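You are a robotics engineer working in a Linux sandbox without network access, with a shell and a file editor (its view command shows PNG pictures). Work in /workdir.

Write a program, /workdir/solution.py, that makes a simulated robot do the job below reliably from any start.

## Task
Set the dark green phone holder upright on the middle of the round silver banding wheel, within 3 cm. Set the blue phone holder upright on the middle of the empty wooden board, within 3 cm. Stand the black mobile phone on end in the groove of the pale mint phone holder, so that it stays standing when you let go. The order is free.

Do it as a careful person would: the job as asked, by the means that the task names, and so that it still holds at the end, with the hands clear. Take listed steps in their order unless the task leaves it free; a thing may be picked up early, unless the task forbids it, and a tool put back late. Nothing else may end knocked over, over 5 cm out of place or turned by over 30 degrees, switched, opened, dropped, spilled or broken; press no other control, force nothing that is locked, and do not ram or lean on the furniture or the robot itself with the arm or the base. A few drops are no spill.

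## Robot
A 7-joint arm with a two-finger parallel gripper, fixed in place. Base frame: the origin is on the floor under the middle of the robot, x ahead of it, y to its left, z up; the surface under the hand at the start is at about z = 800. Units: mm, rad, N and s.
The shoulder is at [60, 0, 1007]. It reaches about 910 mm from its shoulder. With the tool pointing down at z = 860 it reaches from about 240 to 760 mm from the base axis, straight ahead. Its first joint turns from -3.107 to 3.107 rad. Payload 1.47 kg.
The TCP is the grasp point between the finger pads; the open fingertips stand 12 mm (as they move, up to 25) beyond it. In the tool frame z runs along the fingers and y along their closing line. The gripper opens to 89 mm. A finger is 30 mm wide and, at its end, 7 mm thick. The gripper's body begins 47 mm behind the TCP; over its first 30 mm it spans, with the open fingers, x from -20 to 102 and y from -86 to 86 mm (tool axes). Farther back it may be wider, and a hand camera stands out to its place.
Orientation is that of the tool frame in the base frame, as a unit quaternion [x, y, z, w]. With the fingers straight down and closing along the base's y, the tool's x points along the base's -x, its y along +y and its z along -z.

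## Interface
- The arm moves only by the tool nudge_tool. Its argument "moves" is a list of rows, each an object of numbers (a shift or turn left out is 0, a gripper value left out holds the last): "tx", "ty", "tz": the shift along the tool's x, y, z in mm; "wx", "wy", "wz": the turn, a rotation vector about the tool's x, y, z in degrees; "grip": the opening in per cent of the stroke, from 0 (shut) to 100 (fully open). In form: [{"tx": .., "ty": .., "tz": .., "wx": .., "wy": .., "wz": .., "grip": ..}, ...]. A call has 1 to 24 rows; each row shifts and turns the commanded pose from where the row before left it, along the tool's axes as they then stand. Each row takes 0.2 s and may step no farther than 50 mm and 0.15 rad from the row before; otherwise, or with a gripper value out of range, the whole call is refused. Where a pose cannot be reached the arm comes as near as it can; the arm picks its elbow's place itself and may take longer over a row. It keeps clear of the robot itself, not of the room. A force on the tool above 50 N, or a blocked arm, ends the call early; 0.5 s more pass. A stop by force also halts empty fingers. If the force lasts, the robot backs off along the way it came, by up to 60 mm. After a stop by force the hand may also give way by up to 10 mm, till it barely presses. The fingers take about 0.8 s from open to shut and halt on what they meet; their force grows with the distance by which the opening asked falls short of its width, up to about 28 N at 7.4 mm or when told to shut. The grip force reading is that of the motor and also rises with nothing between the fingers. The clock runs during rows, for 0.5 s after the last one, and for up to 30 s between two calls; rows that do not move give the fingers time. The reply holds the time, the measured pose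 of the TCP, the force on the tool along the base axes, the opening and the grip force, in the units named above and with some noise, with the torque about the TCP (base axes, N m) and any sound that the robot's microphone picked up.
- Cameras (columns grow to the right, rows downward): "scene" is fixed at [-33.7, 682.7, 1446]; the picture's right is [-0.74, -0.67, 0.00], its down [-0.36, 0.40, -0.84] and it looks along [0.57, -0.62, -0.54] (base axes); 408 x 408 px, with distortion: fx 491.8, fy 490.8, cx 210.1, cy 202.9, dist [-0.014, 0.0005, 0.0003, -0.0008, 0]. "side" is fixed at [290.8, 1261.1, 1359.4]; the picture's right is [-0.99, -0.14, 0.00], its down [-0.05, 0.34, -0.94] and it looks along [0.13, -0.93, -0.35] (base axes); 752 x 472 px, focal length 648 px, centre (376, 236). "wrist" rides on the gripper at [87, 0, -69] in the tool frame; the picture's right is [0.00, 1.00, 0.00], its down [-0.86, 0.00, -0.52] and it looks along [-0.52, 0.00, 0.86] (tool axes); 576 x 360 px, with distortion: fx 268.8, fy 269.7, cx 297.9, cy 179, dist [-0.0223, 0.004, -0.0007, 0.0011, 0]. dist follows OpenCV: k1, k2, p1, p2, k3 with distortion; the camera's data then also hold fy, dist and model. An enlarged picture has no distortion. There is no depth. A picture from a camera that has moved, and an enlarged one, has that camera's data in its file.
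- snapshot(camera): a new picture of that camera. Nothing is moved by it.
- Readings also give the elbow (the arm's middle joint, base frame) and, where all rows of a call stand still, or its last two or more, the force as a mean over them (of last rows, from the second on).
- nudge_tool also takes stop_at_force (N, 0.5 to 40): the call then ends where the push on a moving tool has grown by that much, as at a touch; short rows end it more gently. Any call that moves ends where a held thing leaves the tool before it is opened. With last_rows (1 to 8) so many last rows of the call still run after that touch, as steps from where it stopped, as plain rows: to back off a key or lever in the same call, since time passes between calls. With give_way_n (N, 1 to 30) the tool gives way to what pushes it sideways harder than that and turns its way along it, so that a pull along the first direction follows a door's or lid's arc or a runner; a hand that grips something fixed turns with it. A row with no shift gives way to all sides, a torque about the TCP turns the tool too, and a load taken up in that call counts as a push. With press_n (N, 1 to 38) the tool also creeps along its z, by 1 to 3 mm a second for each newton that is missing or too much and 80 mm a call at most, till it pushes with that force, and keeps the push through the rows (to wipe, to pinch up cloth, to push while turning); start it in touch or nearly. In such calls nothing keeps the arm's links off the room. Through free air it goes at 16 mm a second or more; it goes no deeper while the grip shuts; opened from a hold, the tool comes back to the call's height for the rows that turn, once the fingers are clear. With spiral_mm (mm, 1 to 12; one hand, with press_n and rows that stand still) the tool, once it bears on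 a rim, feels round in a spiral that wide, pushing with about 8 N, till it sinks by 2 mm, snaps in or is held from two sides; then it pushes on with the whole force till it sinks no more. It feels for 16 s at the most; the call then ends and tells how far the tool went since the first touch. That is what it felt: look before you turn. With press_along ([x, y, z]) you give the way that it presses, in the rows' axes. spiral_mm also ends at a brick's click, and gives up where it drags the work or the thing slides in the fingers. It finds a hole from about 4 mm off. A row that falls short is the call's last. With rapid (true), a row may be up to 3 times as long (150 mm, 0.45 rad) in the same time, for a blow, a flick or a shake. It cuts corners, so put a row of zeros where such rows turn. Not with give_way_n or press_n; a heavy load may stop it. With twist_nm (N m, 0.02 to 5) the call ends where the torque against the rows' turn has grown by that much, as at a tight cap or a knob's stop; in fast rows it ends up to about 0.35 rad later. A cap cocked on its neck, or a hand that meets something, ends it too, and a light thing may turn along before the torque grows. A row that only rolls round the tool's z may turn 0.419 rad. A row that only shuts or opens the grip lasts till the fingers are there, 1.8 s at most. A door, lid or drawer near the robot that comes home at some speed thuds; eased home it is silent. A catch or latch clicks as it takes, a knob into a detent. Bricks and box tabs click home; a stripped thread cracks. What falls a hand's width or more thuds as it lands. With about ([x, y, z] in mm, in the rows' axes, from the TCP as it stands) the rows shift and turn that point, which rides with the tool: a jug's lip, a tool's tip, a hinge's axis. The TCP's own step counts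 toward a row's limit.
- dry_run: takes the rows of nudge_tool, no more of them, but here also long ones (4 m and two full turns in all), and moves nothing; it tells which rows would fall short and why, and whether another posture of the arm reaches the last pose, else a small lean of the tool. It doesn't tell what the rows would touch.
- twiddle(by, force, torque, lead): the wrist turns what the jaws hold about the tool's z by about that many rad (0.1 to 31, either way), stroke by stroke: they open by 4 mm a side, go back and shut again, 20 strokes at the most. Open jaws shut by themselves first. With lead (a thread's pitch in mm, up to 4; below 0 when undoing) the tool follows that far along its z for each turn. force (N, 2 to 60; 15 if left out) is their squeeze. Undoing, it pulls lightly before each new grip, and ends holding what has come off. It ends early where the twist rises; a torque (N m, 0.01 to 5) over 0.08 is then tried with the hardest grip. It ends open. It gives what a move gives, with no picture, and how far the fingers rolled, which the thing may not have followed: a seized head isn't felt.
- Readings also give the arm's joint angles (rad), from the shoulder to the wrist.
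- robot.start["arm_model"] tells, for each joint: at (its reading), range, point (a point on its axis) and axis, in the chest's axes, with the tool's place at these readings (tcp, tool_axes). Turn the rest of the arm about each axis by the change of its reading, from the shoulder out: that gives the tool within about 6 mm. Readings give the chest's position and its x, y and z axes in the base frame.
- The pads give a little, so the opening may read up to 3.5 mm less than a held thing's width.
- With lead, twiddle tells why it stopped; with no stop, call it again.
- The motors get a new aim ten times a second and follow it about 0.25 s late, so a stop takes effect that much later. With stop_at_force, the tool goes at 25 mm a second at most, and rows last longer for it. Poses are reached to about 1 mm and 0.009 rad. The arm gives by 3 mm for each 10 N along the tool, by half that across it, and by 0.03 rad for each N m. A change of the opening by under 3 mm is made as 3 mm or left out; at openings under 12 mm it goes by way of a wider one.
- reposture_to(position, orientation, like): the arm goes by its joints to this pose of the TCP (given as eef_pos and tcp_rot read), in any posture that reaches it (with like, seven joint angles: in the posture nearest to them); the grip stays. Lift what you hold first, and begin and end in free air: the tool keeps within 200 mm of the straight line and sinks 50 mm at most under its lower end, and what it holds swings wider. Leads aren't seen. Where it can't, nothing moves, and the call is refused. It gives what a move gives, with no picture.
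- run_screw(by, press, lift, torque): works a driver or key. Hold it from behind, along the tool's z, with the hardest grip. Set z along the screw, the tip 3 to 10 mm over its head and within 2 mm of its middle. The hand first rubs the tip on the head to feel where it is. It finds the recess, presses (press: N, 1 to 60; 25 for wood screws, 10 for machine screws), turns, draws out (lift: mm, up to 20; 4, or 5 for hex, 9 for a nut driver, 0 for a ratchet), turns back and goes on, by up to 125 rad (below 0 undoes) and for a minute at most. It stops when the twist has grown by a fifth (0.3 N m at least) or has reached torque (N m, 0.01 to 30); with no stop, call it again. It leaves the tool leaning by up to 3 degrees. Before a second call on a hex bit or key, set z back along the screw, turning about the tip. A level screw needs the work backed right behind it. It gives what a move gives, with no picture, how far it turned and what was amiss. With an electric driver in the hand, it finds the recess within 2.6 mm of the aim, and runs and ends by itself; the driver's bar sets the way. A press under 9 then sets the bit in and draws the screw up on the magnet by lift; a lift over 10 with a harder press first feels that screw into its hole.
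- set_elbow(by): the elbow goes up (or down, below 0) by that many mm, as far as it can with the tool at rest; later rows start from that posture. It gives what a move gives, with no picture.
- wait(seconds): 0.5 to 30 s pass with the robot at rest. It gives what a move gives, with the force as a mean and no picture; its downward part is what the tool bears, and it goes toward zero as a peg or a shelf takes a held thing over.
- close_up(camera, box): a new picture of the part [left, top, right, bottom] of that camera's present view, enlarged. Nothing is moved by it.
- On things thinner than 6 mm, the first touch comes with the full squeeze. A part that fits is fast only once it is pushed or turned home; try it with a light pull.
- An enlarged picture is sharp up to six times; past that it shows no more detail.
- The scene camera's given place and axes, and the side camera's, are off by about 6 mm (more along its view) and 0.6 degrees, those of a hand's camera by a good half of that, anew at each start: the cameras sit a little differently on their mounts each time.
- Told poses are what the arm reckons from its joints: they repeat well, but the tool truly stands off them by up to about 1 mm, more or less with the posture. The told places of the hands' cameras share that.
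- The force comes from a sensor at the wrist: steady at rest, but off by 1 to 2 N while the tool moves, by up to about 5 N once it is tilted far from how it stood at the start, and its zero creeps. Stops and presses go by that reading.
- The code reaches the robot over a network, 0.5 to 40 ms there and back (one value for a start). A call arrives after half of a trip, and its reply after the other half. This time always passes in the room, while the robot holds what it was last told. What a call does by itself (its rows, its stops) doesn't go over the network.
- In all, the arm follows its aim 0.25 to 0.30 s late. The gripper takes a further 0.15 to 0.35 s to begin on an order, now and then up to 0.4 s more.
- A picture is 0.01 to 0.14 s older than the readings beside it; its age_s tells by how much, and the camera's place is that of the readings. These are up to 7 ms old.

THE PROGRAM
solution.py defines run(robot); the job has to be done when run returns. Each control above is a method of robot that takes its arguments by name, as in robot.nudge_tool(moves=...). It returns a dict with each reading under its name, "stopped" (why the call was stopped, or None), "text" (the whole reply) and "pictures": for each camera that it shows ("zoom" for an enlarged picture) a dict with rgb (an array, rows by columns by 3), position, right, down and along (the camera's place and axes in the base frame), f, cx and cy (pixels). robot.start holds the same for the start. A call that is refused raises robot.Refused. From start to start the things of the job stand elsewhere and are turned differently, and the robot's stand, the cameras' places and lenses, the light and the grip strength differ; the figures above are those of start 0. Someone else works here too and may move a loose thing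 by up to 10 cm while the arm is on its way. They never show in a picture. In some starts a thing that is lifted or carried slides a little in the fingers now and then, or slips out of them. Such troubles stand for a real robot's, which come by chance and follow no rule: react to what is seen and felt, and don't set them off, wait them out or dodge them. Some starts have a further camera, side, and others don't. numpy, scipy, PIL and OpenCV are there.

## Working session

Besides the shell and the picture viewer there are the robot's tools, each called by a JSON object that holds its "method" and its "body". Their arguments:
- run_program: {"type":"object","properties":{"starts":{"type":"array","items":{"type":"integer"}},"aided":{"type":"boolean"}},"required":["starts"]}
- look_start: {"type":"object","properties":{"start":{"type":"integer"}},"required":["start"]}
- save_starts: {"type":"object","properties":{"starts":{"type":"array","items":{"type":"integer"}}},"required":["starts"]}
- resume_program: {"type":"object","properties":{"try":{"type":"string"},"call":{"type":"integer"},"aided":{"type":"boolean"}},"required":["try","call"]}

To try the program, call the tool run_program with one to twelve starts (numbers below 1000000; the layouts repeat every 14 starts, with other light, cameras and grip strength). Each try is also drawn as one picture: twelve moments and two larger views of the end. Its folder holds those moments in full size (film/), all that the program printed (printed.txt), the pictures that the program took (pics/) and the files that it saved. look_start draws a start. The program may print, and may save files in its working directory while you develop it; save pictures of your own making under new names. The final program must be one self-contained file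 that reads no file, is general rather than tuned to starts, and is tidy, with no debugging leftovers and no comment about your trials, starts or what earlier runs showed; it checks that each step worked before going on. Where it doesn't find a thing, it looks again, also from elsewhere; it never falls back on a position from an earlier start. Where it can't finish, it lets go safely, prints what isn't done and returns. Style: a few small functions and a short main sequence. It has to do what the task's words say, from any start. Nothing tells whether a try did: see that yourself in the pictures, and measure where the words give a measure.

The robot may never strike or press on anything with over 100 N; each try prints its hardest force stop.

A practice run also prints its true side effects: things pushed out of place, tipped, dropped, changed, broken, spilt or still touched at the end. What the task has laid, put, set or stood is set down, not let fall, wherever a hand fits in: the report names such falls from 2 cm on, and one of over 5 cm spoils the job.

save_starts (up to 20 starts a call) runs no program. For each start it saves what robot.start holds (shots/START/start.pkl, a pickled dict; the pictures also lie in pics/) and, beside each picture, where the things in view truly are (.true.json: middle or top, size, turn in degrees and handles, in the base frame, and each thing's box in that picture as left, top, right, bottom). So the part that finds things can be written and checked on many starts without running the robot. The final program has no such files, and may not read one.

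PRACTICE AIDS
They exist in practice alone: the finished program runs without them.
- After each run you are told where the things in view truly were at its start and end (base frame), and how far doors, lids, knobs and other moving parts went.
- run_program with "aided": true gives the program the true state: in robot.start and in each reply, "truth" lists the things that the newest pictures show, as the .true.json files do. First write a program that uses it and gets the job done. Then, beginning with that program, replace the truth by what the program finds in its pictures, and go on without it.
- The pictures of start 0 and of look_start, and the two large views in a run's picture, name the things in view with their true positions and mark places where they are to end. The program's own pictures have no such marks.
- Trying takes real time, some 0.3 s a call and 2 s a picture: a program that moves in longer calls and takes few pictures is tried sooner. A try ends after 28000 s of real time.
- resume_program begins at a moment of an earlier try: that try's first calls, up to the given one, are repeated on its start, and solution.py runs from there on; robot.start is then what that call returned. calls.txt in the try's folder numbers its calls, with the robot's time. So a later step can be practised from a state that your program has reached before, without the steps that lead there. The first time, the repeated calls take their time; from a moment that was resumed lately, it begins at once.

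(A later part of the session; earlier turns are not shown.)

```bash
cd /workdir; ls; ls dev; wc -l dev/p*.py; ls runs | tail -20
```

```text
__pycache__
dev
pics
runs
shots
solution.py
start0
util.py
aidedworld.py
ba.py
col.py
drop.py
e1.py
e2.py
explib.py
fing.py
harness.py
mk.sh
moves.py
off.py
off2.py
p1.py
p2.py
p3.py
p3a.py
p4.py
p5.py
plantest.py
shape.py
show.py
solution_v1.py
sub.py
trace.py
truemount.py
  158 dev/p1.py
  173 dev/p2.py
  347 dev/p3.py
  219 dev/p3a.py
  155 dev/p4.py
  192 dev/p5.py
   24 dev/plantest.py
 1268 total
018_start4
018_start6
018_start9
019_start1
019_start5
019_start6
019_start7
019_start8
019_start9
020_start10
020_start12
020_start26
021_start235
021_start238
021_start24
021_start244
021_start261
021_start264
021_start273
021_start277
```

```bash
cd /workdir; cat dev/p1.py dev/p2.py
```

```text
"""Sets the dark green holder on the banding wheel and the blue one on the board,
and stands the phone in the mint holder.

Things are found by fitting their outlines to pictures of the hand camera. Grips
and paths are chosen by reach and by clearance. Units: mm, degrees (joints: rad), N.
Frames are 4 x 4 matrices; a thing's frame lies in the middle of its underside.
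"""
from collections import namedtuple
from contextlib import suppress
from operator import itemgetter

import cv2
import numpy as np
from scipy.ndimage import gaussian_filter, map_coordinates
from scipy.optimize import least_squares, minimize
from scipy.spatial import cKDTree
from scipy.spatial.transform import Rotation


class Setback(Exception):
    """A step did not go as planned."""


class NoWay(Setback):
    """There is no grip or no path for a thing as it lies."""


# ---------------------------------------------------------------- geometry

def frame(x=0.0, y=0.0, z=0.0, yaw=0.0, pitch=0.0):
    """Frame(s) at x, y, z whose x axis heads towards yaw and is raised by pitch."""
    x, y, z, a, b = np.broadcast_arrays(x, y, z, np.radians(yaw), np.radians(pitch))
    ca, sa, cb, sb, nil = np.cos(a), np.sin(a), np.cos(b), np.sin(b), 0.0 * x
    rows = [[ca * cb, -sa, -ca * sb, x], [sa * cb, ca, -sa * sb, y],
            [sb, nil, cb, z], [nil, nil, nil, nil + 1]]
    return np.moveaxis(np.array(rows, float), (0, 1), (-2, -1))


def tool_frame(x, y, z, heading, tilt):
    """Tool pose with the camera towards heading and the fingers tilted that way."""
    return frame(x, y, z, heading, tilt) @ np.diag([1.0, -1.0, -1.0, 1.0])


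def apply(pose, points):
    return np.asarray(points, float) @ np.swapaxes(pose[..., :3, :3], -1, -2) + pose[..., None, :3, 3]


def raised(pose, height):
    return frame(z=height) @ pose


def nudged(pose, change):
    """A frame shifted along and turned about its own axes."""
    step = frame(*change[:3])
    step[:3, :3] = Rotation.from_rotvec(change[3:], degrees=True).as_matrix()
    return pose @ step


def yaw_of(pose):
    return np.degrees(np.arctan2(pose[1, 0], pose[0, 0]))


def wrap(angle):
    return (angle + 180.0) % 360.0 - 180.0


def grid(*axes):
    return np.stack(np.meshgrid(*axes, indexing="ij"), -1).reshape(-1, len(axes)).astype(float)


def within(a, b, distance=np.inf, angle=np.inf):
    """Whether two frames are no farther apart than this."""
    step = np.linalg.solve(a, b)
    turn = np.degrees(Rotation.from_matrix(step[:3, :3]).magnitude())
    return np.linalg.norm(step[:3, 3]) <= distance and turn <= angle


# ---------------------------------------------------------------- shapes

def slab(length, width, low, high, radius=0.0, x=0.0):
    """Corners of a plate with rounded corners."""
    angle = np.radians(np.arange(5.0, 360.0, 10.0) if radius else [45, 135, 225, 315])
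    way = np.c_[np.cos(angle), np.sin(angle)]
    rim = np.sign(way) * [length / 2 - radius, width / 2 - radius] + radius * way + [x, 0]
    return np.vstack([np.c_[rim, np.full(len(rim), z)] for z in (low, high)])


def roll(x, width, height, length):
    """Corners of a clay roll that lies along y."""
    angle = np.radians(np.arange(0.0, 360.0, 15.0))
    way = np.c_[np.cos(angle), np.sin(angle)]
    rim = np.sign(way) * np.abs(way) ** 0.85 * [width / 2, height / 2] + [x, height / 2]
    return np.vstack([np.insert(rim, 1, y, axis=1) for y in (-length / 2, length / 2)])


def holder(big, small, length):
    """Two rolls (x, width, height) on a floor, the big one towards -x."""
    floor = slab(small[0] - big[0], length - 1, 0, GROOVE_FLOOR, x=(big[0] + small[0]) / 2)
    return [roll(*big, length), roll(*small, length), floor]


TABLE = 800.0
GROOVE_FLOOR = 6.0
GROOVE_X = 8.0
PHONE_LENGTH, PHONE_WIDTH, PHONE_THICKNESS = 154.0, 76.0, 11.0

# Convex parts of each thing. The phone's x axis points to its top end.
SHAPES = {
    "wheel": [slab(180, 180, 50, 60, radius=89.9)],
    "board": [slab(300, 220, 0, 12)],
    "phone": [slab(PHONE_LENGTH - 1, PHONE_WIDTH - 1, 2, PHONE_THICKNESS - 1, radius=11)],
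    "lime": holder((-18.5, 39.0, 40.0), (26.0, 24.0, 28.0), 76.0),
    "green": holder((-25.5, 33.2, 33.0), (28.8, 27.0, 28.0), 71.6),
    "blue": holder((-20.2, 35.0, 34.0), (26.0, 23.5, 27.5), 73.2),
    "mint": holder((-20.7, 42.0, 38.0), (28.2, 24.0, 27.0), 73.5),
}
BASES, HOLDERS, LOOSE = ("wheel", "board"), ("lime", "green", "blue", "mint"), ("green", "blue", "phone")
TITLES = {"wheel": "banding wheel", "board": "empty board", "phone": "phone",
          "green": "dark green holder", "blue": "blue holder", "mint": "mint holder"}

# Frames in the middle of the phone's bottom end and of its top end, with x towards its middle.
FEET = [frame(yaw=flip) @ frame(-PHONE_LENGTH / 2, 0, PHONE_THICKNESS / 2) for flip in (0, 180)]
INSERT_LEAN, RELEASE_LEAN, REST_LEAN = 4.0, 20.0, 24.0


def top_of(name):
    return max(part[:, 2].max() for part in SHAPES[name])


def solid(name, pitch=3.0):
    """Points that fill a thing, from its top down to what it stands on."""
    filled = []
    for part in SHAPES[name]:
        low, high = part.min(0), part.max(0)
        counts = np.ceil((high - [low[0], low[1], 0]) / pitch).astype(int) + 1
        points = grid(*(np.linspace(a, b, n) for a, b, n in zip([low[0], low[1], 0], high, counts)))
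        filled.append(points[np.hypot(*points[:, :2].T) <= np.hypot(*part[:, :2].T).max() + 0.1])
    return np.vstack(filled)


def fingertip(opening):
    """How far the fingertips stand beyond the TCP; they swing forward as they shut."""
    return np.sqrt(55.0 ** 2 - (opening / 2 - 8.9) ** 2) - 30.0


def finger_points(opening):
    """Points on the outside of the finger towards +y, in the tool frame."""
    half, tip = opening / 2, fingertip(opening)
    return np.vstack([grid(np.linspace(-16, 16, 5), [half, half + 7], [tip, tip - 14]),
                      grid([-16, 16], [half], [tip - 42]), grid([-8, 8], [half + 14], [tip - 11, tip - 26]),
                      grid([-9, 9], [half + 22], [tip - 42]), grid([-9, 9], [half + 42], [tip - 68])])


def hand_points(opening):
    """Points on the outside of the whole hand with its camera, in the tool frame."""
    side = np.vstack([finger_points(opening), grid([-22, 22], [0, 25, 50], [-47]), grid([-36, 36], [0, 50], [-110]),
                      grid([-58], [0, 20], [-74, -112]), grid([80, 104], [14], [-52]), grid([110], [14], [-72])])
    return np.vstack([side, side * [1, -1, 1]])


# ---------------------------------------------------------------- the arm

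OPEN = 88.8
SAFE_HEIGHT = TABLE + 230
SHOULDER, WRIST, EASY_REACH = (60, 0, 1007), (0, 0, -247), 650
HOME = tool_frame(480, 0, TABLE + 280, 0, 0)


class Kinematics:
    """The arm's model; every method works on many postures at once."""

    def __init__(self, start):
        model, chest = start["arm_model"], np.eye(4)
        chest[:3, :3], chest[:3, 3] = np.transpose(start["chest axes"]), start["chest position"]
        self.zero, self.limits = np.array(model["at"]), np.array(model["range"]).T
        self.points, self.axes = apply(chest, model["point"]), np.array(model["axis"]) @ chest[:3, :3].T
        tool = np.eye(4)
        tool[:3, :3], tool[:3, 3] = np.transpose(model["tool_axes"]), model["tcp"]
        self.tool = chest @ tool

    def forward(self, joints):
        """Tool poses, and the points and axes of the joints."""
        moved, points, axes = np.tile(np.eye(4), (len(joints), 1, 1)), [], []
        for point, axis, angle in zip(self.points, self.axes, (joints - self.zero).T):
            points.append(moved[:, :3, :3] @ point + moved[:, :3, 3])
            axes.append(moved[:, :3, :3] @ axis)
            turn = np.tile(np.eye(4), (len(joints), 1, 1))
            turn[:, :3, :3] = Rotation.from_rotvec(np.outer(angle, axis)).as_matrix()
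            turn[:, :3, 3] = point - turn[:, :3, :3] @ point
            moved = moved @ turn
        return moved @ self.tool, np.stack(points, 1), np.stack(axes, 1)

    def solve(self, poses, joints, rounds):
        """Postures near the given ones that reach the poses, and by how much they miss."""
        low, high = self.limits[0] + 0.12, self.limits[1] - 0.12
        for _ in range(rounds + 1):
            tool, points, axes = self.forward(joints)
            turn = Rotation.from_matrix(poses[:, :3, :3] @ tool[:, :3, :3].transpose(0, 2, 1)).as_rotvec()
            error = np.c_[poses[:, :3, 3] - tool[:, :3, 3], 200 * turn]
            rates = np.concatenate([np.cross(axes, tool[:, None, :3, 3] - points), 200 * axes], 2)
            rates *= np.where((joints <= low) | (joints >= high), 0.1, 1.0)[..., None]
            normal = rates.transpose(0, 2, 1) @ rates + 100 * np.eye(6)
            step = (rates @ np.linalg.solve(normal, error[..., None]))[..., 0]
            step *= np.minimum(1, 0.4 / (np.abs(step).max(1, keepdims=True) + 1e-9))
            joints = np.clip(joints + step, low, high)
        return joints, np.linalg.norm(error, axis=1)

    def posture(self, poses):
        """Postures with the elbow up that reach the poses, and by how much they miss."""
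        bearing = np.arctan2(poses[:, 1, 3], poses[:, 0, 3] - self.points[0, 0])
        heading = np.arctan2(poses[:, 0, 1], -poses[:, 1, 1])
        seeds = np.tile([0.0, 0.4, 0.0, 1.6, 0.0, 1.2, 0.0], (len(poses), 1))
        seeds[:, 0], seeds[:, 6] = bearing, np.radians(wrap(np.degrees(bearing - heading)))
        return self.solve(poses, seeds, 40)

    def follow(self, paths, joints):
        """Postures along paths of poses, and the worst miss of each path."""
        postures, worst = [], np.zeros(len(paths))
        for poses in paths.transpose(1, 0, 2, 3):
            joints, miss = self.solve(poses, joints, 4)
            postures.append(joints)
            worst = np.maximum(worst, miss)
        return np.stack(postures, 1), worst


def rows_through(start, poses, step, turn=6.0):
    """Rows for nudge_tool that lead from start straight through the poses."""
    rows = []
    for pose in poses:
        shift = start[:3, :3].T @ (pose[:3, 3] - start[:3, 3])
        spin = Rotation.from_matrix(start[:3, :3].T @ pose[:3, :3]).as_rotvec(degrees=True)
        count = int(max(1, np.ceil(np.linalg.norm(shift) / step), np.ceil(np.linalg.norm(spin) / turn)))
        for done in range(count):
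            along = Rotation.from_rotvec(-spin * done / count, degrees=True).apply(shift)
            rows.append(dict(zip(("tx", "ty", "tz", "wx", "wy", "wz"), (np.r_[along, spin] / count).tolist())))
        start = pose
    return rows


def lifted(pose, height):
    """A tool pose raised, and drawn towards the base so far that the wrist stays in reach."""
    wrist = apply(pose, [WRIST])[0] - SHOULDER
    out, reach = np.hypot(*wrist[:2]), max(np.linalg.norm(wrist), EASY_REACH)
    excess = max(0, out - np.sqrt(max(0, reach ** 2 - (wrist[2] + height) ** 2)))
    return frame(*-wrist[:2] / out * excess, height) @ pose


def hover(pose):
    """Where the hand looks before it goes down to a pose, and where it comes up again."""
    return lifted(pose, 90)


def above(pose):
    """The pose at a height that clears everything."""
    return lifted(pose, SAFE_HEIGHT - pose[2, 3]) if pose[2, 3] < SAFE_HEIGHT else pose


class Arm:
    """Moves the robot and keeps its latest readings."""

    def __init__(self, robot):
        self.robot, self.model, self.shut = robot, Kinematics(robot.start), False
        self.read(robot.start)

    def read(self, reply):
        self.pose = np.eye(4)
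        self.pose[:3, :3] = Rotation.from_quat(reply["tcp_rot"]).as_matrix()
        self.pose[:3, 3] = reply["eef_pos"]
        self.opening, self.force = reply["grip_width"], np.array(reply["contact_force"])
        return reply["stopped"]

    def rest(self):
        """Lets the arm come to rest, for a sharp picture and fresh readings."""
        self.read(self.robot.wait(seconds=0.5))

    def holds(self):
        return self.shut and self.opening > 20

    def run_rows(self, rows, **options):
        """Returns why the rows were stopped, or None."""
        for first in range(0, len(rows), 24):
            stopped = self.read(self.robot.nudge_tool(moves=rows[first:first + 24], **options))
            if stopped:
                return stopped
        return None

    def move(self, *poses, step=35.0, **options):
        stopped = self.run_rows(rows_through(self.pose, poses, step), **options)
        if stopped:
            raise Setback(f"a move was stopped: {stopped}")
        if not within(self.pose, poses[-1], 12):
            raise Setback("a move fell short")

    def settle(self, pose):
        """Removes the small error that a longer move leaves."""
        for _ in range(2):
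            if not within(self.pose, pose, 0.7, 0.5):
                self.move(pose)

    def feel_down(self, depth, step=1.0, force=3.0):
        """Creeps down by depth at most; tells whether something was touched."""
        start = self.pose[2, 3]
        stopped = self.run_rows(rows_through(self.pose, [raised(self.pose, -depth)], step), stop_at_force=force)
        return bool(stopped) or start - self.pose[2, 3] < depth - 3

    def grip(self, opening):
        self.shut = opening == 0
        self.read(self.robot.nudge_tool(moves=[{"grip": float(min(100, 100 * opening / OPEN))}]))

    def rise(self):
        """Goes up from between the things to a height that clears them all."""
        height = self.pose[2, 3]
        way = [pose for pose in (hover(self.pose), above(self.pose)) if height + 5 < pose[2, 3] < SAFE_HEIGHT + 1]
        self.run_rows(rows_through(self.pose, way, 25.0))

    def swing(self, pose, like):
        self.read(self.robot.reposture_to(position=pose[:3, 3].tolist(), like=like.tolist(),
                                          orientation=Rotation.from_matrix(pose[:3, :3]).as_quat().tolist()))

    def travel(self, pose, like=None):
        """Takes the empty hand to a pose, high over the things on the table."""
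        self.rise()
        high = above(pose)
        like = self.model.posture(high[None])[0][0] if like is None else like
        try:
            self.swing(high, like)
        except self.robot.Refused:
            self.swing(HOME, self.model.posture(HOME[None])[0][0])
            self.swing(high, like)
        if high is not pose:
            self.move(pose)
```

```bash
cd /workdir; cat dev/p3.py
```

```text
# ---------------------------------------------------------------- pictures

# Straight edges of an open finger's outline, in the tool frame.
FINGER_EDGES = [((-10, 44.4, 10.3), (10, 44.4, 10.1)), ((-14.1, 44.4, -22), (-14.1, 44.4, 5)),
                ((15.5, 51.4, -3), (15.4, 51.4, 6)), ((17.2, 51.4, -26), (16.9, 51.4, -12)),
                ((14.7, 47.5, 10.5), (14.7, 50.5, 10.5))]

# Ranges of colours_of(), less the table's own colour.
COLOURS = {
    "table": [(-0.25, 0.15), (-0.50, 0.30), (-3.0, 0.4)],
    "wheel": [(0.17, 0.35), (0.25, 0.50), (-0.1, 3.0)],
    "board": [(0.05, 0.26), (0.03, 0.29), (0.2, 1.6)],
    "lime": [(0.20, 1.20), (-3.0, -0.05), (0.0, 3.0)],
    "mint": [(0.34, 0.70), (0.00, 0.40), (-0.6, 3.0)],
    "green": [(0.33, 1.50), (-0.20, 0.38), (-3.0, 0.25)],
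    "blue": [(0.28, 1.20), (0.50, 1.30), (-3.0, 0.45)],
    "cards": [(0.62, 1.40), (0.28, 0.68), (0.05, 1.2)],
    "black": [(0.15, 3.00), (0.25, 1.20), (-3.0, -0.35)],
}

# Which parts of each thing show which colour. The phone's screen shows teal cards.
CARDS = [slab(72, 60, 10.5, 10.5, x=-12.5)]
LOOKS = {name: [(name, parts)] for name, parts in SHAPES.items()}
LOOKS["phone"] = [("cards", CARDS), ("black", [slab(50, 70, 10.5, 10.5, x=50), slab(25, 70, 10.5, 10.5, x=-62.5)])]

GOOD_MATCH = 0.42
ALL_AXES = [0, 1, 2, 3, 4, 5]
ROBOT_RADIUS = 170.0
CELL = 4.0
AREA = np.stack(np.meshgrid(np.arange(100, 1100, CELL), np.arange(-600, 700, CELL)), -1)


def colours_of(rgb):
    """Green over red, blue over green, and brightness, as logarithms."""
    red, green, blue = np.log(cv2.GaussianBlur(np.float32(rgb), (0, 0), 0.7) + 6).transpose(2, 0, 1)
    return np.dstack([green - red, blue - green, green])


def grown(mask, by):
    """A mask grown by so many pixels, or shrunk."""
    disc = cv2.getStructuringElement(cv2.MORPH_ELLIPSE, (2 * abs(by) + 1,) * 2)
    return (cv2.dilate if by > 0 else cv2.erode)(mask, disc)


class View:
    """A camera without distortion, the pixels that nothing hides and the colours seen."""

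    def __init__(self, lens, pose, free=None, colours=None):
        self.lens, self.pose, self.free, self.colours = lens, pose, free, colours

    def project(self, points):
        seen = (points - self.pose[:3, 3]) @ (self.pose[:3, :3] @ self.lens.T)
        return np.clip(seen[..., :2] / np.maximum(seen[..., 2:], 1.0), -1500, 1500)

    def outline(self, parts, pose):
        """The pixels that convex parts at a pose cover."""
        mask = np.zeros(self.free.shape, np.uint8)
        for part in parts:
            corners = np.int32(np.rint(16 * self.project(apply(pose, part))))
            cv2.fillConvexPoly(mask, cv2.convexHull(corners), 1, shift=4)
        return mask

    def sample(self, image, points):
        """The image's values where a grid of points appears; 0 outside."""
        return cv2.remap(np.float32(image), np.float32(self.project(points)), None, cv2.INTER_LINEAR)

    def likeness(self, colour):
        low, high = np.float32(COLOURS[colour]).T
        margin = np.minimum(self.colours - low, high - self.colours) / np.float32([0.06, 0.08, 0.25])
        return np.clip(0.5 + margin.min(-1), 0, 1)

    def without(self, parts, pose):
        """The view less what the parts hide."""
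        return View(self.lens, self.pose, self.free & ~grown(self.outline(parts, pose), 3), self.colours)

    def around(self, name, pose, size=300):
        """The part of the view around a thing, brought to a fixed size."""
        pixels = np.clip(self.project(apply(pose, np.vstack(SHAPES[name]))), 0, self.free.shape[::-1])
        scale = 0.65 * size / max(np.ptp(pixels, axis=0).max(), 20.0)
        warp = np.c_[scale * np.eye(2), size / 2 - scale * (pixels.min(0) + pixels.max(0)) / 2]
        free, colours = (cv2.warpAffine(image, warp, (size, size)) for image in (self.free, self.colours))
        return View(np.vstack([warp, [0, 0, 1]]) @ self.lens, self.pose, free, colours)

    def shows(self, name, pose):
        """Whether most of the thing's upper side is in view."""
        camera = np.linalg.solve(pose, self.pose[:, 3])[:3]
        share = self.sample(self.free, apply(pose, solid(name, 20.0))[None]).mean()
        return share > 0.5 and camera[2] > 0.4 * np.linalg.norm(camera)


def overhead(corner, shape):
    """A view from far above with one pixel for each cell, the first at the corner's x and y."""
    return View(np.diag([1e7 / CELL, 1e7 / CELL, 1]), frame(*corner, -1e7), np.ones(shape))


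def undistorted(picture):
    lens = np.array([[picture["f"], 0, picture["cx"]], [0, picture["fy"], picture["cy"]], [0, 0, 1]])
    pose = np.eye(4)
    pose[:3] = np.transpose([picture[key] for key in ("right", "down", "along", "position")])
    rgb = cv2.undistort(picture["rgb"], lens, np.array(picture["dist"], float))
    return View(lens, pose, np.pad(np.ones(np.subtract(rgb.shape[:2], 6), np.uint8), 3), colours_of(rgb))


def mount_error(views, given):
    """How far the camera sits off its given place on the hand, from the outline of the open fingers."""
    red = np.max([view.colours[..., 2] - view.colours[..., 0] for view in views], 0)
    red = cv2.resize(red, None, fx=3, fy=3, interpolation=cv2.INTER_CUBIC)
    dark = np.uint8(red < np.percentile(red[len(red) * 2 // 3:], [10, 50]).mean())
    distance = (cv2.distanceTransform(1 - dark, cv2.DIST_L2, 0) - cv2.distanceTransform(dark, cv2.DIST_L2, 0)) / 3
    edges = np.vstack([np.linspace(a, b, 8) for a, b in FINGER_EDGES])
    edges = np.vstack([edges, edges * [1, -1, 1]])

    def misfit(error):
        pixels = View(views[0].lens, nudged(given, error)).project(edges)
        return np.r_[map_coordinates(distance, 3 * pixels.T[::-1] + 1, order=1, mode="nearest"),
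                     error[:3] / 3.5, error[3:] / 0.12]

    guesses = np.c_[grid([-5, 0, 5], [-5, 0, 5]), np.zeros((9, 4))]
    fits = [least_squares(misfit, guess, loss="soft_l1", x_scale=[1, 1, 1, 0.1, 0.1, 0.1]) for guess in guesses]
    return min(fits, key=lambda result: result.cost).x


# ---------------------------------------------------------------- finding things

def search(views, name, ground, vacant):
    """Roughly where on the ground, in the vacant cells, the thing's colours and size are best found."""
    points = np.dstack([AREA, ground + 0.8 * top_of(name)])
    seen = np.maximum(sum(view.sample(view.free, points) for view in views), 0.5)
    maps = {colour: sum(view.sample(view.likeness(colour) * view.free, points) for view in views) / seen * vacant
            for colour, _ in LOOKS[name]}
    half = int(np.hypot(*np.vstack(SHAPES[name])[:, :2].T).max() / CELL) + 6
    stencil, found = overhead([-half * CELL] * 2, [2 * half + 1] * 2), []
    for yaw in np.arange(0, {"wheel": 1, "phone": 360}.get(name, 180), 7.5):
        whole, score = stencil.outline(SHAPES[name], frame(yaw=yaw)), 1.0
        ring = grown(whole, 4) - whole
        for colour, parts in LOOKS[name]:
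            inside = stencil.outline(parts, frame(yaw=yaw))
            score = np.minimum(score, cv2.filter2D(maps[colour], -1, inside / inside.sum() - ring / ring.sum()))
        best = np.unravel_index(score.argmax(), score.shape)
        found.append((score[best], *AREA[best], ground[best], yaw))
    return frame(*max(found)[1:])


def belonging(view, mask):
    """For each pixel, from 1 to -1: whether its colour is rather found inside the mask or around it."""
    bins = np.int32(np.clip((view.colours - [-0.5, -0.8, -2.8]) / [0.04, 0.05, 0.14], 0, 39))
    index, shares = np.ravel_multi_index(bins.transpose(2, 0, 1), (40, 40, 40)), []
    for region in (grown(mask, -4), grown(mask, 30) - grown(mask, 4)):
        counts = np.bincount(index[region & view.free > 0], minlength=40 ** 3).reshape(40, 40, 40)
        shares.append(gaussian_filter(counts / max(1, counts.sum()), 1.2).ravel())
    return np.float32((shares[0] - shares[1]) / (shares[0] + shares[1] + 1e-6))[index] * view.free


def fit(views, name, guesses, axes=None, pivot=None):
    """The pose near one of the guesses whose outline fits best.

    It changes along these axes of the pivot (shifts 0 to 2, turns 3 to 5), by default as on a table.
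    """
    axes = axes or ([0, 1] if name == "wheel" else [0, 1, 5])
    pivot = frame(*guesses[0][:3, 3]) if pivot is None else pivot

    def improved(guess, maps, size):
        def moved(change):
            return nudged(pivot, change @ np.eye(6)[axes]) @ np.linalg.solve(pivot, guess)

        def misfit(change):
            pose = moved(change)
            return -sum(np.vdot(view.outline(parts, pose), weights) for view, parts, weights in maps)

        options = {"initial_simplex": size * np.eye(len(axes) + 1)[:, 1:], "xatol": size / 20, "fatol": np.inf}
        result = minimize(misfit, np.zeros(len(axes)), method="Nelder-Mead", options=options)
        return result.fun, moved(result.x)

    maps = [(view, parts, (view.likeness(colour) - 0.35) * view.free)
            for view in views for colour, parts in LOOKS[name]]
    for size in (6.0, 3.0, 1.5):
        ranked = sorted((improved(guess, maps, size) for guess in guesses), key=lambda result: result[0])
        guesses = [pose for _, pose in ranked]
        maps = [(view, parts, belonging(view, view.outline(parts, guesses[0])))
                for view in views for parts in [SHAPES[name]] + [CARDS] * (name == "phone")]
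    return guesses[0]


def match(views, name, pose):
    """Up to 1: how well the views show the thing's colours at a pose, and none of them around it."""
    scores = []
    for colour, parts in LOOKS[name]:
        sums = np.zeros((2, 2))
        for view in views:
            whole = view.outline(SHAPES[name], pose)
            regions = np.stack([view.outline(parts, pose), grown(whole, 24) - grown(whole, 4)]) * view.free
            sums += np.c_[(regions * view.likeness(colour)).sum((1, 2)), regions.sum((1, 2))]
        inside, outside = sums[:, 0] / np.maximum(sums[:, 1], 1)
        scores.append(inside - outside)
    return min(scores)


def refined(views, name, guess, axes=None, turns=(0, 90, 180, 270)):
    """The exact pose of a thing near the guess, and how well it matches; a holder is tried at several turns."""
    views = [view.around(name, guess) for view in views if view.shows(name, guess)]
    guesses = [guess @ frame(yaw=turn) for turn in (turns if name in HOLDERS else (0,))]
    pose = fit(views, name, guesses, axes)
    return pose, match(views, name, pose)


def clutter(views, poses):
    """Points that fill whatever else is on the table, each cell up to where the views agree best."""
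    images, levels, spreads, filled = [], np.arange(7.0, 130.0, 5.0), [], []
    for view in views:
        known = sum(grown(view.outline(SHAPES[name], pose), 3) for name, pose in poses.items())
        images.append(np.dstack([view.colours, (1 - view.likeness("table")) * (known == 0)]))
    for level in levels:
        points = np.dstack([AREA, np.full(AREA.shape[:2], TABLE + level)])
        seen = np.array([view.sample(view.free, points) > 0.99 for view in views])[..., None]
        values = np.array([view.sample(image, points) for view, image in zip(views, images)])
        count = seen.sum(0)[..., 0]
        mean = (values * seen).sum(0) / np.maximum(count, 1)[..., None]
        spread = np.where(count > 1, np.abs((values - mean) * seen).sum((0, 3)) / np.maximum(count - 1, 1), 1)
        spreads.append(cv2.GaussianBlur(np.minimum(spread, 1), (0, 0), 2.5) + level / 2000)
        filled.append((count > 1) & (np.where(seen, values, 1)[..., 3].min(0) > 0.5))
    filled = np.cumprod([cv2.medianBlur(np.uint8(layer), 3) for layer in filled], 0)
    tops = cv2.dilate(levels[np.argmin(spreads, 0)] * filled[0], np.ones((7, 7)))
    layer, row, column = np.nonzero(filled * (levels[:, None, None] <= tops))
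    return np.c_[AREA[row, column], TABLE + levels[layer] + 3]


# Tool poses (x, y, heading, tilt) for an overview, and further ones for when a thing is missing.
STATIONS = [(400, -100, 0, 10), (520, -400, 0, 25), (560, -250, 90, 25), (600, 0, 90, 31),
            (600, 230, 90, 31), (560, 400, 90, 31), (620, 150, 0, 42)]
MORE_STATIONS = [(600, -200, 0, 42), (340, -330, 0, 25), (400, 100, 0, 25), (420, 380, 0, 25), (600, 380, 0, 45)]


class World:
    """What the hand camera has shown of the things on the table."""

    def __init__(self, arm):
        self.arm, self.poses, self.felt = arm, {}, []
        self.clutter = self.mount_error = self.table_colour = None

    def shoot(self):
        """A picture from here, and the tool's pose."""
        self.arm.rest()
        return undistorted(self.arm.robot.snapshot(camera="wrist")["pictures"]["wrist"]), self.arm.pose

    def calibrate(self, shots):
        views = [view for view, _ in shots]
        self.mount_error = mount_error(views, np.mean([np.linalg.solve(tool, view.pose) for view, tool in shots], 0))
        self.table_colour = np.median([view.colours[:200] for view in views], (0, 1, 2))

    def corrected(self, view, tool):
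        """The view from the camera's true place, less the fingers and the table's colour."""
        view = View(view.lens, nudged(view.pose, self.mount_error), view.free, view.colours - self.table_colour)
        finger = finger_points(self.arm.opening)
        return view.without([finger, finger * [1, -1, 1]], tool)

    def view(self):
        return self.corrected(*self.shoot())

    def pose(self, name):
        if name not in self.poses:
            raise Setback(f"the {TITLES[name]} is not to be seen")
        return self.poses[name]

    def ground_for(self, name):
        """For each cell: how high the thing would stand there, and whether there is room for it."""
        ground, vacant = np.full(AREA.shape[:2], TABLE), np.ones(AREA.shape[:2], bool)
        for other, pose in self.poses.items():
            covered = overhead(AREA[0, 0], ground.shape).outline(SHAPES[other], pose) > 0
            if other not in BASES:
                vacant &= ~covered
            elif name not in BASES:
                ground[covered] += top_of(other)
        return ground, (vacant | (name in BASES)) & (np.linalg.norm(AREA, axis=-1) > ROBOT_RADIUS)

    def locate(self, name, views):
        """Finds a thing where it was, else anywhere in the views; forgets it if they don't show it."""
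        last = self.poses.pop(name, None)
        pose, score = (None, 0) if last is None else refined(views, name, last, turns=(0, 90, 270))
        if score < GOOD_MATCH:
            pose, score = refined(views, name, search(views, name, *self.ground_for(name)))
        if score >= GOOD_MATCH:
            self.poses[name] = pose

    def locate_loose(self, name, views):
        """Finds a thing afresh that may also lean on something; the phone may stand in the groove."""
        self.poses.pop(name, None)
        rough = search(views, name, *self.ground_for(name))
        pose, score = refined(views, name, rough)
        guesses = [pose if name in HOLDERS else rough] + self.resting_poses(name)
        tilted, better = max((refined(views, name, guess, ALL_AXES) for guess in guesses), key=itemgetter(1))
        if better > score + 0.02 and tilted[2, 3] > pose[2, 3] + 4:
            pose, score = tilted, better
        if score >= GOOD_MATCH:
            self.poses[name] = pose

    def resting_poses(self, name):
        """The phone's poses when it leans in the groove on either end."""
        if name != "phone" or "mint" not in self.poses:
            return []
        groove = self.poses["mint"] @ frame(GROOVE_X + 4, 0, GROOVE_FLOOR + 2, 180, 90 - REST_LEAN)
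        return [groove @ np.linalg.inv(foot) for foot in FEET]

    def phone_hides_mint(self):
        """Whether the phone stands or leans on the mint holder."""
        phone, mint = self.poses.get("phone"), self.poses.get("mint")
        return phone is not None and mint is not None and phone[2, 3] > TABLE + 12 and within(phone, mint, 120)

    def survey(self):
        """Finds all things from above, and looks from more places if one is missing."""
        shots, before_mint = [], []
        if "mint" in self.poses:
            before_mint = [(*apply(self.poses["mint"], [[140, 0, 0]])[0, :2], yaw_of(self.poses["mint"]) + 180, 42)]
        for stations in (before_mint + STATIONS, MORE_STATIONS):
            for x, y, heading, tilt in stations:
                with suppress(self.arm.robot.Refused):
                    self.arm.travel(tool_frame(x, y, TABLE + 320, heading, tilt))
                    shots.append(self.shoot())
            if self.mount_error is None:
                self.calibrate(shots)
            views = [self.corrected(*shot) for shot in shots]
            for name in SHAPES:
                if name in LOOSE:
                    self.locate_loose(name, views)
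                elif not (name == "mint" and self.phone_hides_mint()):
                    self.locate(name, views)
            if set(SHAPES) - set(self.poses) <= {"lime"}:
                break
        self.clutter = cKDTree(clutter(views, self.poses), balanced_tree=False)

    def stays_put(self, name):
        """Looks for a thing from here; tells whether it is where it was."""
        last = self.pose(name)
        self.locate(name, [self.view()])
        return within(last, self.pose(name), 7, 7)

    def note_touch(self):
        """Takes note that something unseen is in the way of the fingertips."""
        half = self.arm.opening / 2
        tips = grid(np.arange(-16, 17, 2), [-half - 7, -half, half, half + 7], [fingertip(self.arm.opening)])
        self.felt.append(cKDTree(apply(self.arm.pose, tips)))

    def obstacles(self, but):
        """Points that fill all known things but these."""
        points = [apply(pose, solid(name)) for name, pose in self.poses.items() if name not in but]
        return cKDTree(np.vstack([np.empty((0, 3)), *points]), balanced_tree=False)
```

```bash
cd /workdir; cat dev/p4.py
```

```text
# ---------------------------------------------------------------- planning

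# tool: the tool's pose in the thing's frame; opening: before the fingers shut; width: after
Grip = namedtuple("Grip", "tool opening width cost")
# pivot: the frame in the thing that is to end at place (x, y, z, yaw, pitch), coming down by drop
Goal = namedtuple("Goal", "pivot place turn drop cost")
Plan = namedtuple("Plan", "grip goal posture lift")


def low_grip(x, heading, tilt, gap, opening, width, cost, short=0.0):
    """A grip centred on x, or short of it, whose lowest fingertip corner ends gap above the underside."""
    lean = np.radians(tilt)
    back = (8 * np.sin(lean) + short) * frame(yaw=heading)[:2, 0]
    height = gap + fingertip(width) * np.cos(lean) + 16 * abs(np.sin(lean))
    return Grip(tool_frame(x - back[0], -back[1], height, heading, tilt), opening, width, cost)


def holder_grips(name):
    """By the ends of the rolls, across the big roll or across both; at the end of the reach, by the near edge."""
    big, small, _ = SHAPES[name]
    length, span, girth = np.ptp(big[:, 1]) + 1, small[:, 0].max() - big[:, 0].min(), np.ptp(big[:, 0])
    middle = big[:, 0].mean()
    kinds = [(middle + 10, 0, 3, OPEN, length, 0), (middle + 10, 0, 14, OPEN, length, 22),
             (middle, 90, 9, girth + 10, girth, 25)]
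    if span < OPEN - 10:
        kinds.append((0, 90, 3, OPEN, span, 6))
    grips = [low_grip(x, heading + flip, tilt, gap, opening, width, cost + tilt / 4)
             for x, heading, gap, opening, width, cost in kinds
             for flip in (0, 180) for tilt in (0, 12, 24, 34, 42, 48, 54, 60)]
    return grips + [low_grip(x if heading else 0, heading + flip, tilt, gap, opening, width, cost + 45, short=22)
                    for x, heading, gap, opening, width, cost in kinds for flip in (0, 180) for tilt in (48, 54, 60)]


def phone_grips():
    """By the long sides, clear of the buttons, and tilted so that the hand stays up when the phone stands."""
    return [low_grip(x, heading, tilt, gap, OPEN, PHONE_WIDTH, abs(tilt) / 2 + gap) for gap in (1.3, -4)
            for heading, tilt, x in ((0, -9, -14), (0, -15, -14), (0, -22, -15), (180, 45, -6), (180, 52, -6),
                                     (180, -15, -9), (180, -22, -9), (0, 45, -7), (0, 52, -7))]


def spare_grips():
    """For moving the phone aside: anywhere on its long sides but on the buttons."""
    return [low_grip(x, heading, tilt, 1.3, OPEN, PHONE_WIDTH, abs(x) / 2 + abs(tilt) / 4)
            for x, tilts in ((-14, (0, 20, -20, 45)), (-35, (0, 20, -20, 45)), (-56, (0, 20, -20)), (65, (0,)))
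            for heading in (0, 180) for tilt in tilts]


def holder_goals(world, name, base):
    """The middle of the base's top, at any turn."""
    x, y, z = world.pose(base)[:3, 3] + [0, 0, top_of(base)]
    yaw = yaw_of(world.pose(name))
    return [Goal(np.eye(4), (x, y, z, yaw + turn, 0), turn, 32, abs(turn) / 60) for turn in range(-180, 181, 30)]


def phone_goals(world, name, base):
    """One end in the groove and the screen towards the small roll; rather the top end up."""
    x, y, z = apply(world.pose(base), [[GROOVE_X, 0, GROOVE_FLOOR]])[0]
    goals = []
    for foot, cost in zip(FEET, (0, 40)):
        yaw = yaw_of(world.pose(name) @ foot)
        turn = wrap(yaw_of(world.pose(base)) + 180 - yaw)
        goals += [Goal(foot, (x, y, z, yaw + way, 90 - INSERT_LEAN), way, 60, cost + abs(way) / 60)
                  for way in (turn, turn - np.copysign(360, turn))]
    return goals


def spare_goals(world, name, _):
    """Flat on the table nearby, with room all round and rather towards its middle."""
    pose, shifts = world.pose(name), grid(np.arange(-150, 151, 30), np.arange(-150, 151, 30))
    x, y = (pose[:2, 3] + shifts).T
    spots = apply(frame(x, y, TABLE, yaw_of(pose)), solid(name, 10.0))
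    costs = (tightness(spots, world.obstacles(but={name}), world, 5, 45)
             + np.hypot(*shifts.T) / 20 + np.hypot(x - 560, y - 100) / 25)
    return [Goal(np.eye(4), (x[i], y[i], TABLE, yaw_of(pose), 0), 0, 20, costs[i]) for i in np.argsort(costs)[:10]]


def goal_pose(goal, up, pitch):
    """The thing's pose at a height over its goal and at a pitch."""
    x, y, z, yaw, _ = goal.place
    return frame(x, y, z + up, yaw, pitch) @ np.linalg.inv(goal.pivot)


def carry_path(pose, goal, lift):
    """Poses of the thing: 2 up, 20 across, 6 tipping it up and 3 down."""
    up, pitch = max(goal.drop, pose[2, 3] + lift - goal.place[2]), goal.place[4]
    first, last = [*pose[:2, 3], pose[2, 3] + lift, 0], [*goal_pose(goal, up, 0)[:3, 3], goal.turn]
    x, y, z, turn = np.linspace(first, last, 21)[1:].T
    return np.concatenate([raised(pose, np.array([lift / 2, lift])), frame(x, y, z, yaw_of(pose) + turn),
                           goal_pose(goal, up, np.linspace(0, pitch, 7)[1:]),
                           goal_pose(goal, np.linspace(up, 0, 4)[1:], pitch)])


def crowding(free, least, plenty):
    """Cost of a clearance: nothing from plenty on, and no go under least."""
    return np.where(free < least, np.inf, 25 * np.clip((plenty - free) / (plenty - least), 0, 1) ** 2)


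def nearness(points, obstacles, least, plenty):
    """Cost of how near each plan's points come to the obstacles."""
    distance, low = np.full(points.shape[:-1], float(plenty)), points[..., 2] < obstacles.maxes[2] + plenty
    distance[low] = obstacles.query(points[low], distance_upper_bound=plenty)[0]
    return crowding(distance.reshape(len(points), -1).min(1), least, plenty)


def tightness(points, things, world, least, plenty):
    """The same for the known things and for what else was seen or felt; that is less sure, so it bars no plan."""
    unsure = [np.minimum(nearness(points, other, least, plenty), 35) for other in [world.clutter, *world.felt]]
    return nearness(points, things, least, plenty) + sum(unsure)


def strain(model, postures, miss, things, world):
    """Cost of postures that are nearly stretched out, near a joint's limit, or low with the forearm."""
    tool, points, _ = model.forward(postures.reshape(-1, 7))
    reach = np.linalg.norm(points[:, 4] - points[:, 1], axis=1).reshape(len(postures), -1).max(1)
    longest = np.linalg.norm(np.diff(model.points[[1, 3, 4]], axis=0), axis=1).sum()
    room = np.minimum(postures - model.limits[0], model.limits[1] - postures).min((1, 2))
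    chain = [points[:, 3], points[:, 4], apply(tool, [WRIST])[:, 0], apply(tool, [[0, 0, -140]])[:, 0]]
    axis = np.concatenate([np.linspace(a, b, count, axis=1) for a, b, count in zip(chain, chain[1:], (8, 2, 4))], 1)
    axis = axis.reshape(len(postures), -1, 3)
    return (np.where(miss > 3, np.inf, 0) + crowding(longest - reach, 0.5, 15) + crowding(room, 0.1, 0.5)
            + tightness(axis, things, world, 53, 78) + crowding(axis[..., 2].min(1) - TABLE, 53, 78))


def usable_grips(model, world, name, grips, things):
    """The best grips that can be reached from above: cost, grip, posture over it and at it."""
    descents = [world.pose(name) @ raised(grip.tool, [top_of(name) + 8, 10, 0]) for grip in grips]
    paths = np.array([[above(hover(tools[-1])), hover(tools[-1]), *tools] for tools in descents])
    postures, miss = model.follow(paths, model.posture(paths[:, 0])[0])
    hands = apply(paths, np.array([hand_points(grip.opening) for grip in grips])[:, None])
    costs = (strain(model, postures, miss, things, world) + [grip.cost for grip in grips]
             + tightness(hands, things, world, 2, 10) + nearness(hands, world.obstacles(but=set(SHAPES) - {name}), 2, 5)
             + crowding(hands[..., 2].min((1, 2)) - TABLE, 2, 3))
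    return [(costs[i], grips[i], postures[i, 0], postures[i, -1]) for i in np.argsort(costs)[:6] if costs[i] < np.inf]


def make_plan(model, world, name, grips, goals):
    """The best way to grip the thing and to carry it, as low as is safe, to one of the goals."""
    things = world.obstacles(but={name})
    options = [(cost + goal.cost + lift / 8, at, Plan(grip, goal, over, lift))
               for cost, grip, over, at in usable_grips(model, world, name, grips, things)
               for goal in goals for lift in (34, 48, 66, 90, 130)]
    if not options:
        raise NoWay(f"there is no room or reach to grip the {TITLES[name]}")
    costs, starts, plans = zip(*options)
    carried = np.array([carry_path(world.pose(name), plan.goal, plan.lift) for plan in plans])
    paths = carried @ np.array([plan.grip.tool for plan in plans])[:, None]
    hands = apply(paths[:, 2:], np.array([hand_points(plan.grip.opening) for plan in plans])[:, None])
    costs = (strain(model, *model.follow(paths, np.array(starts)), things, world) + costs
             + tightness(hands, things, world, 3, 20) + crowding(hands[..., 2].min((1, 2)) - TABLE, 3, 20)
             + tightness(apply(carried[:, 2:28], solid(name, 30.0)), things, world, 8, 26))
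    if costs.min() == np.inf:
        raise NoWay(f"there is no free way for the {TITLES[name]}")
    return plans[np.argmin(costs)]
```

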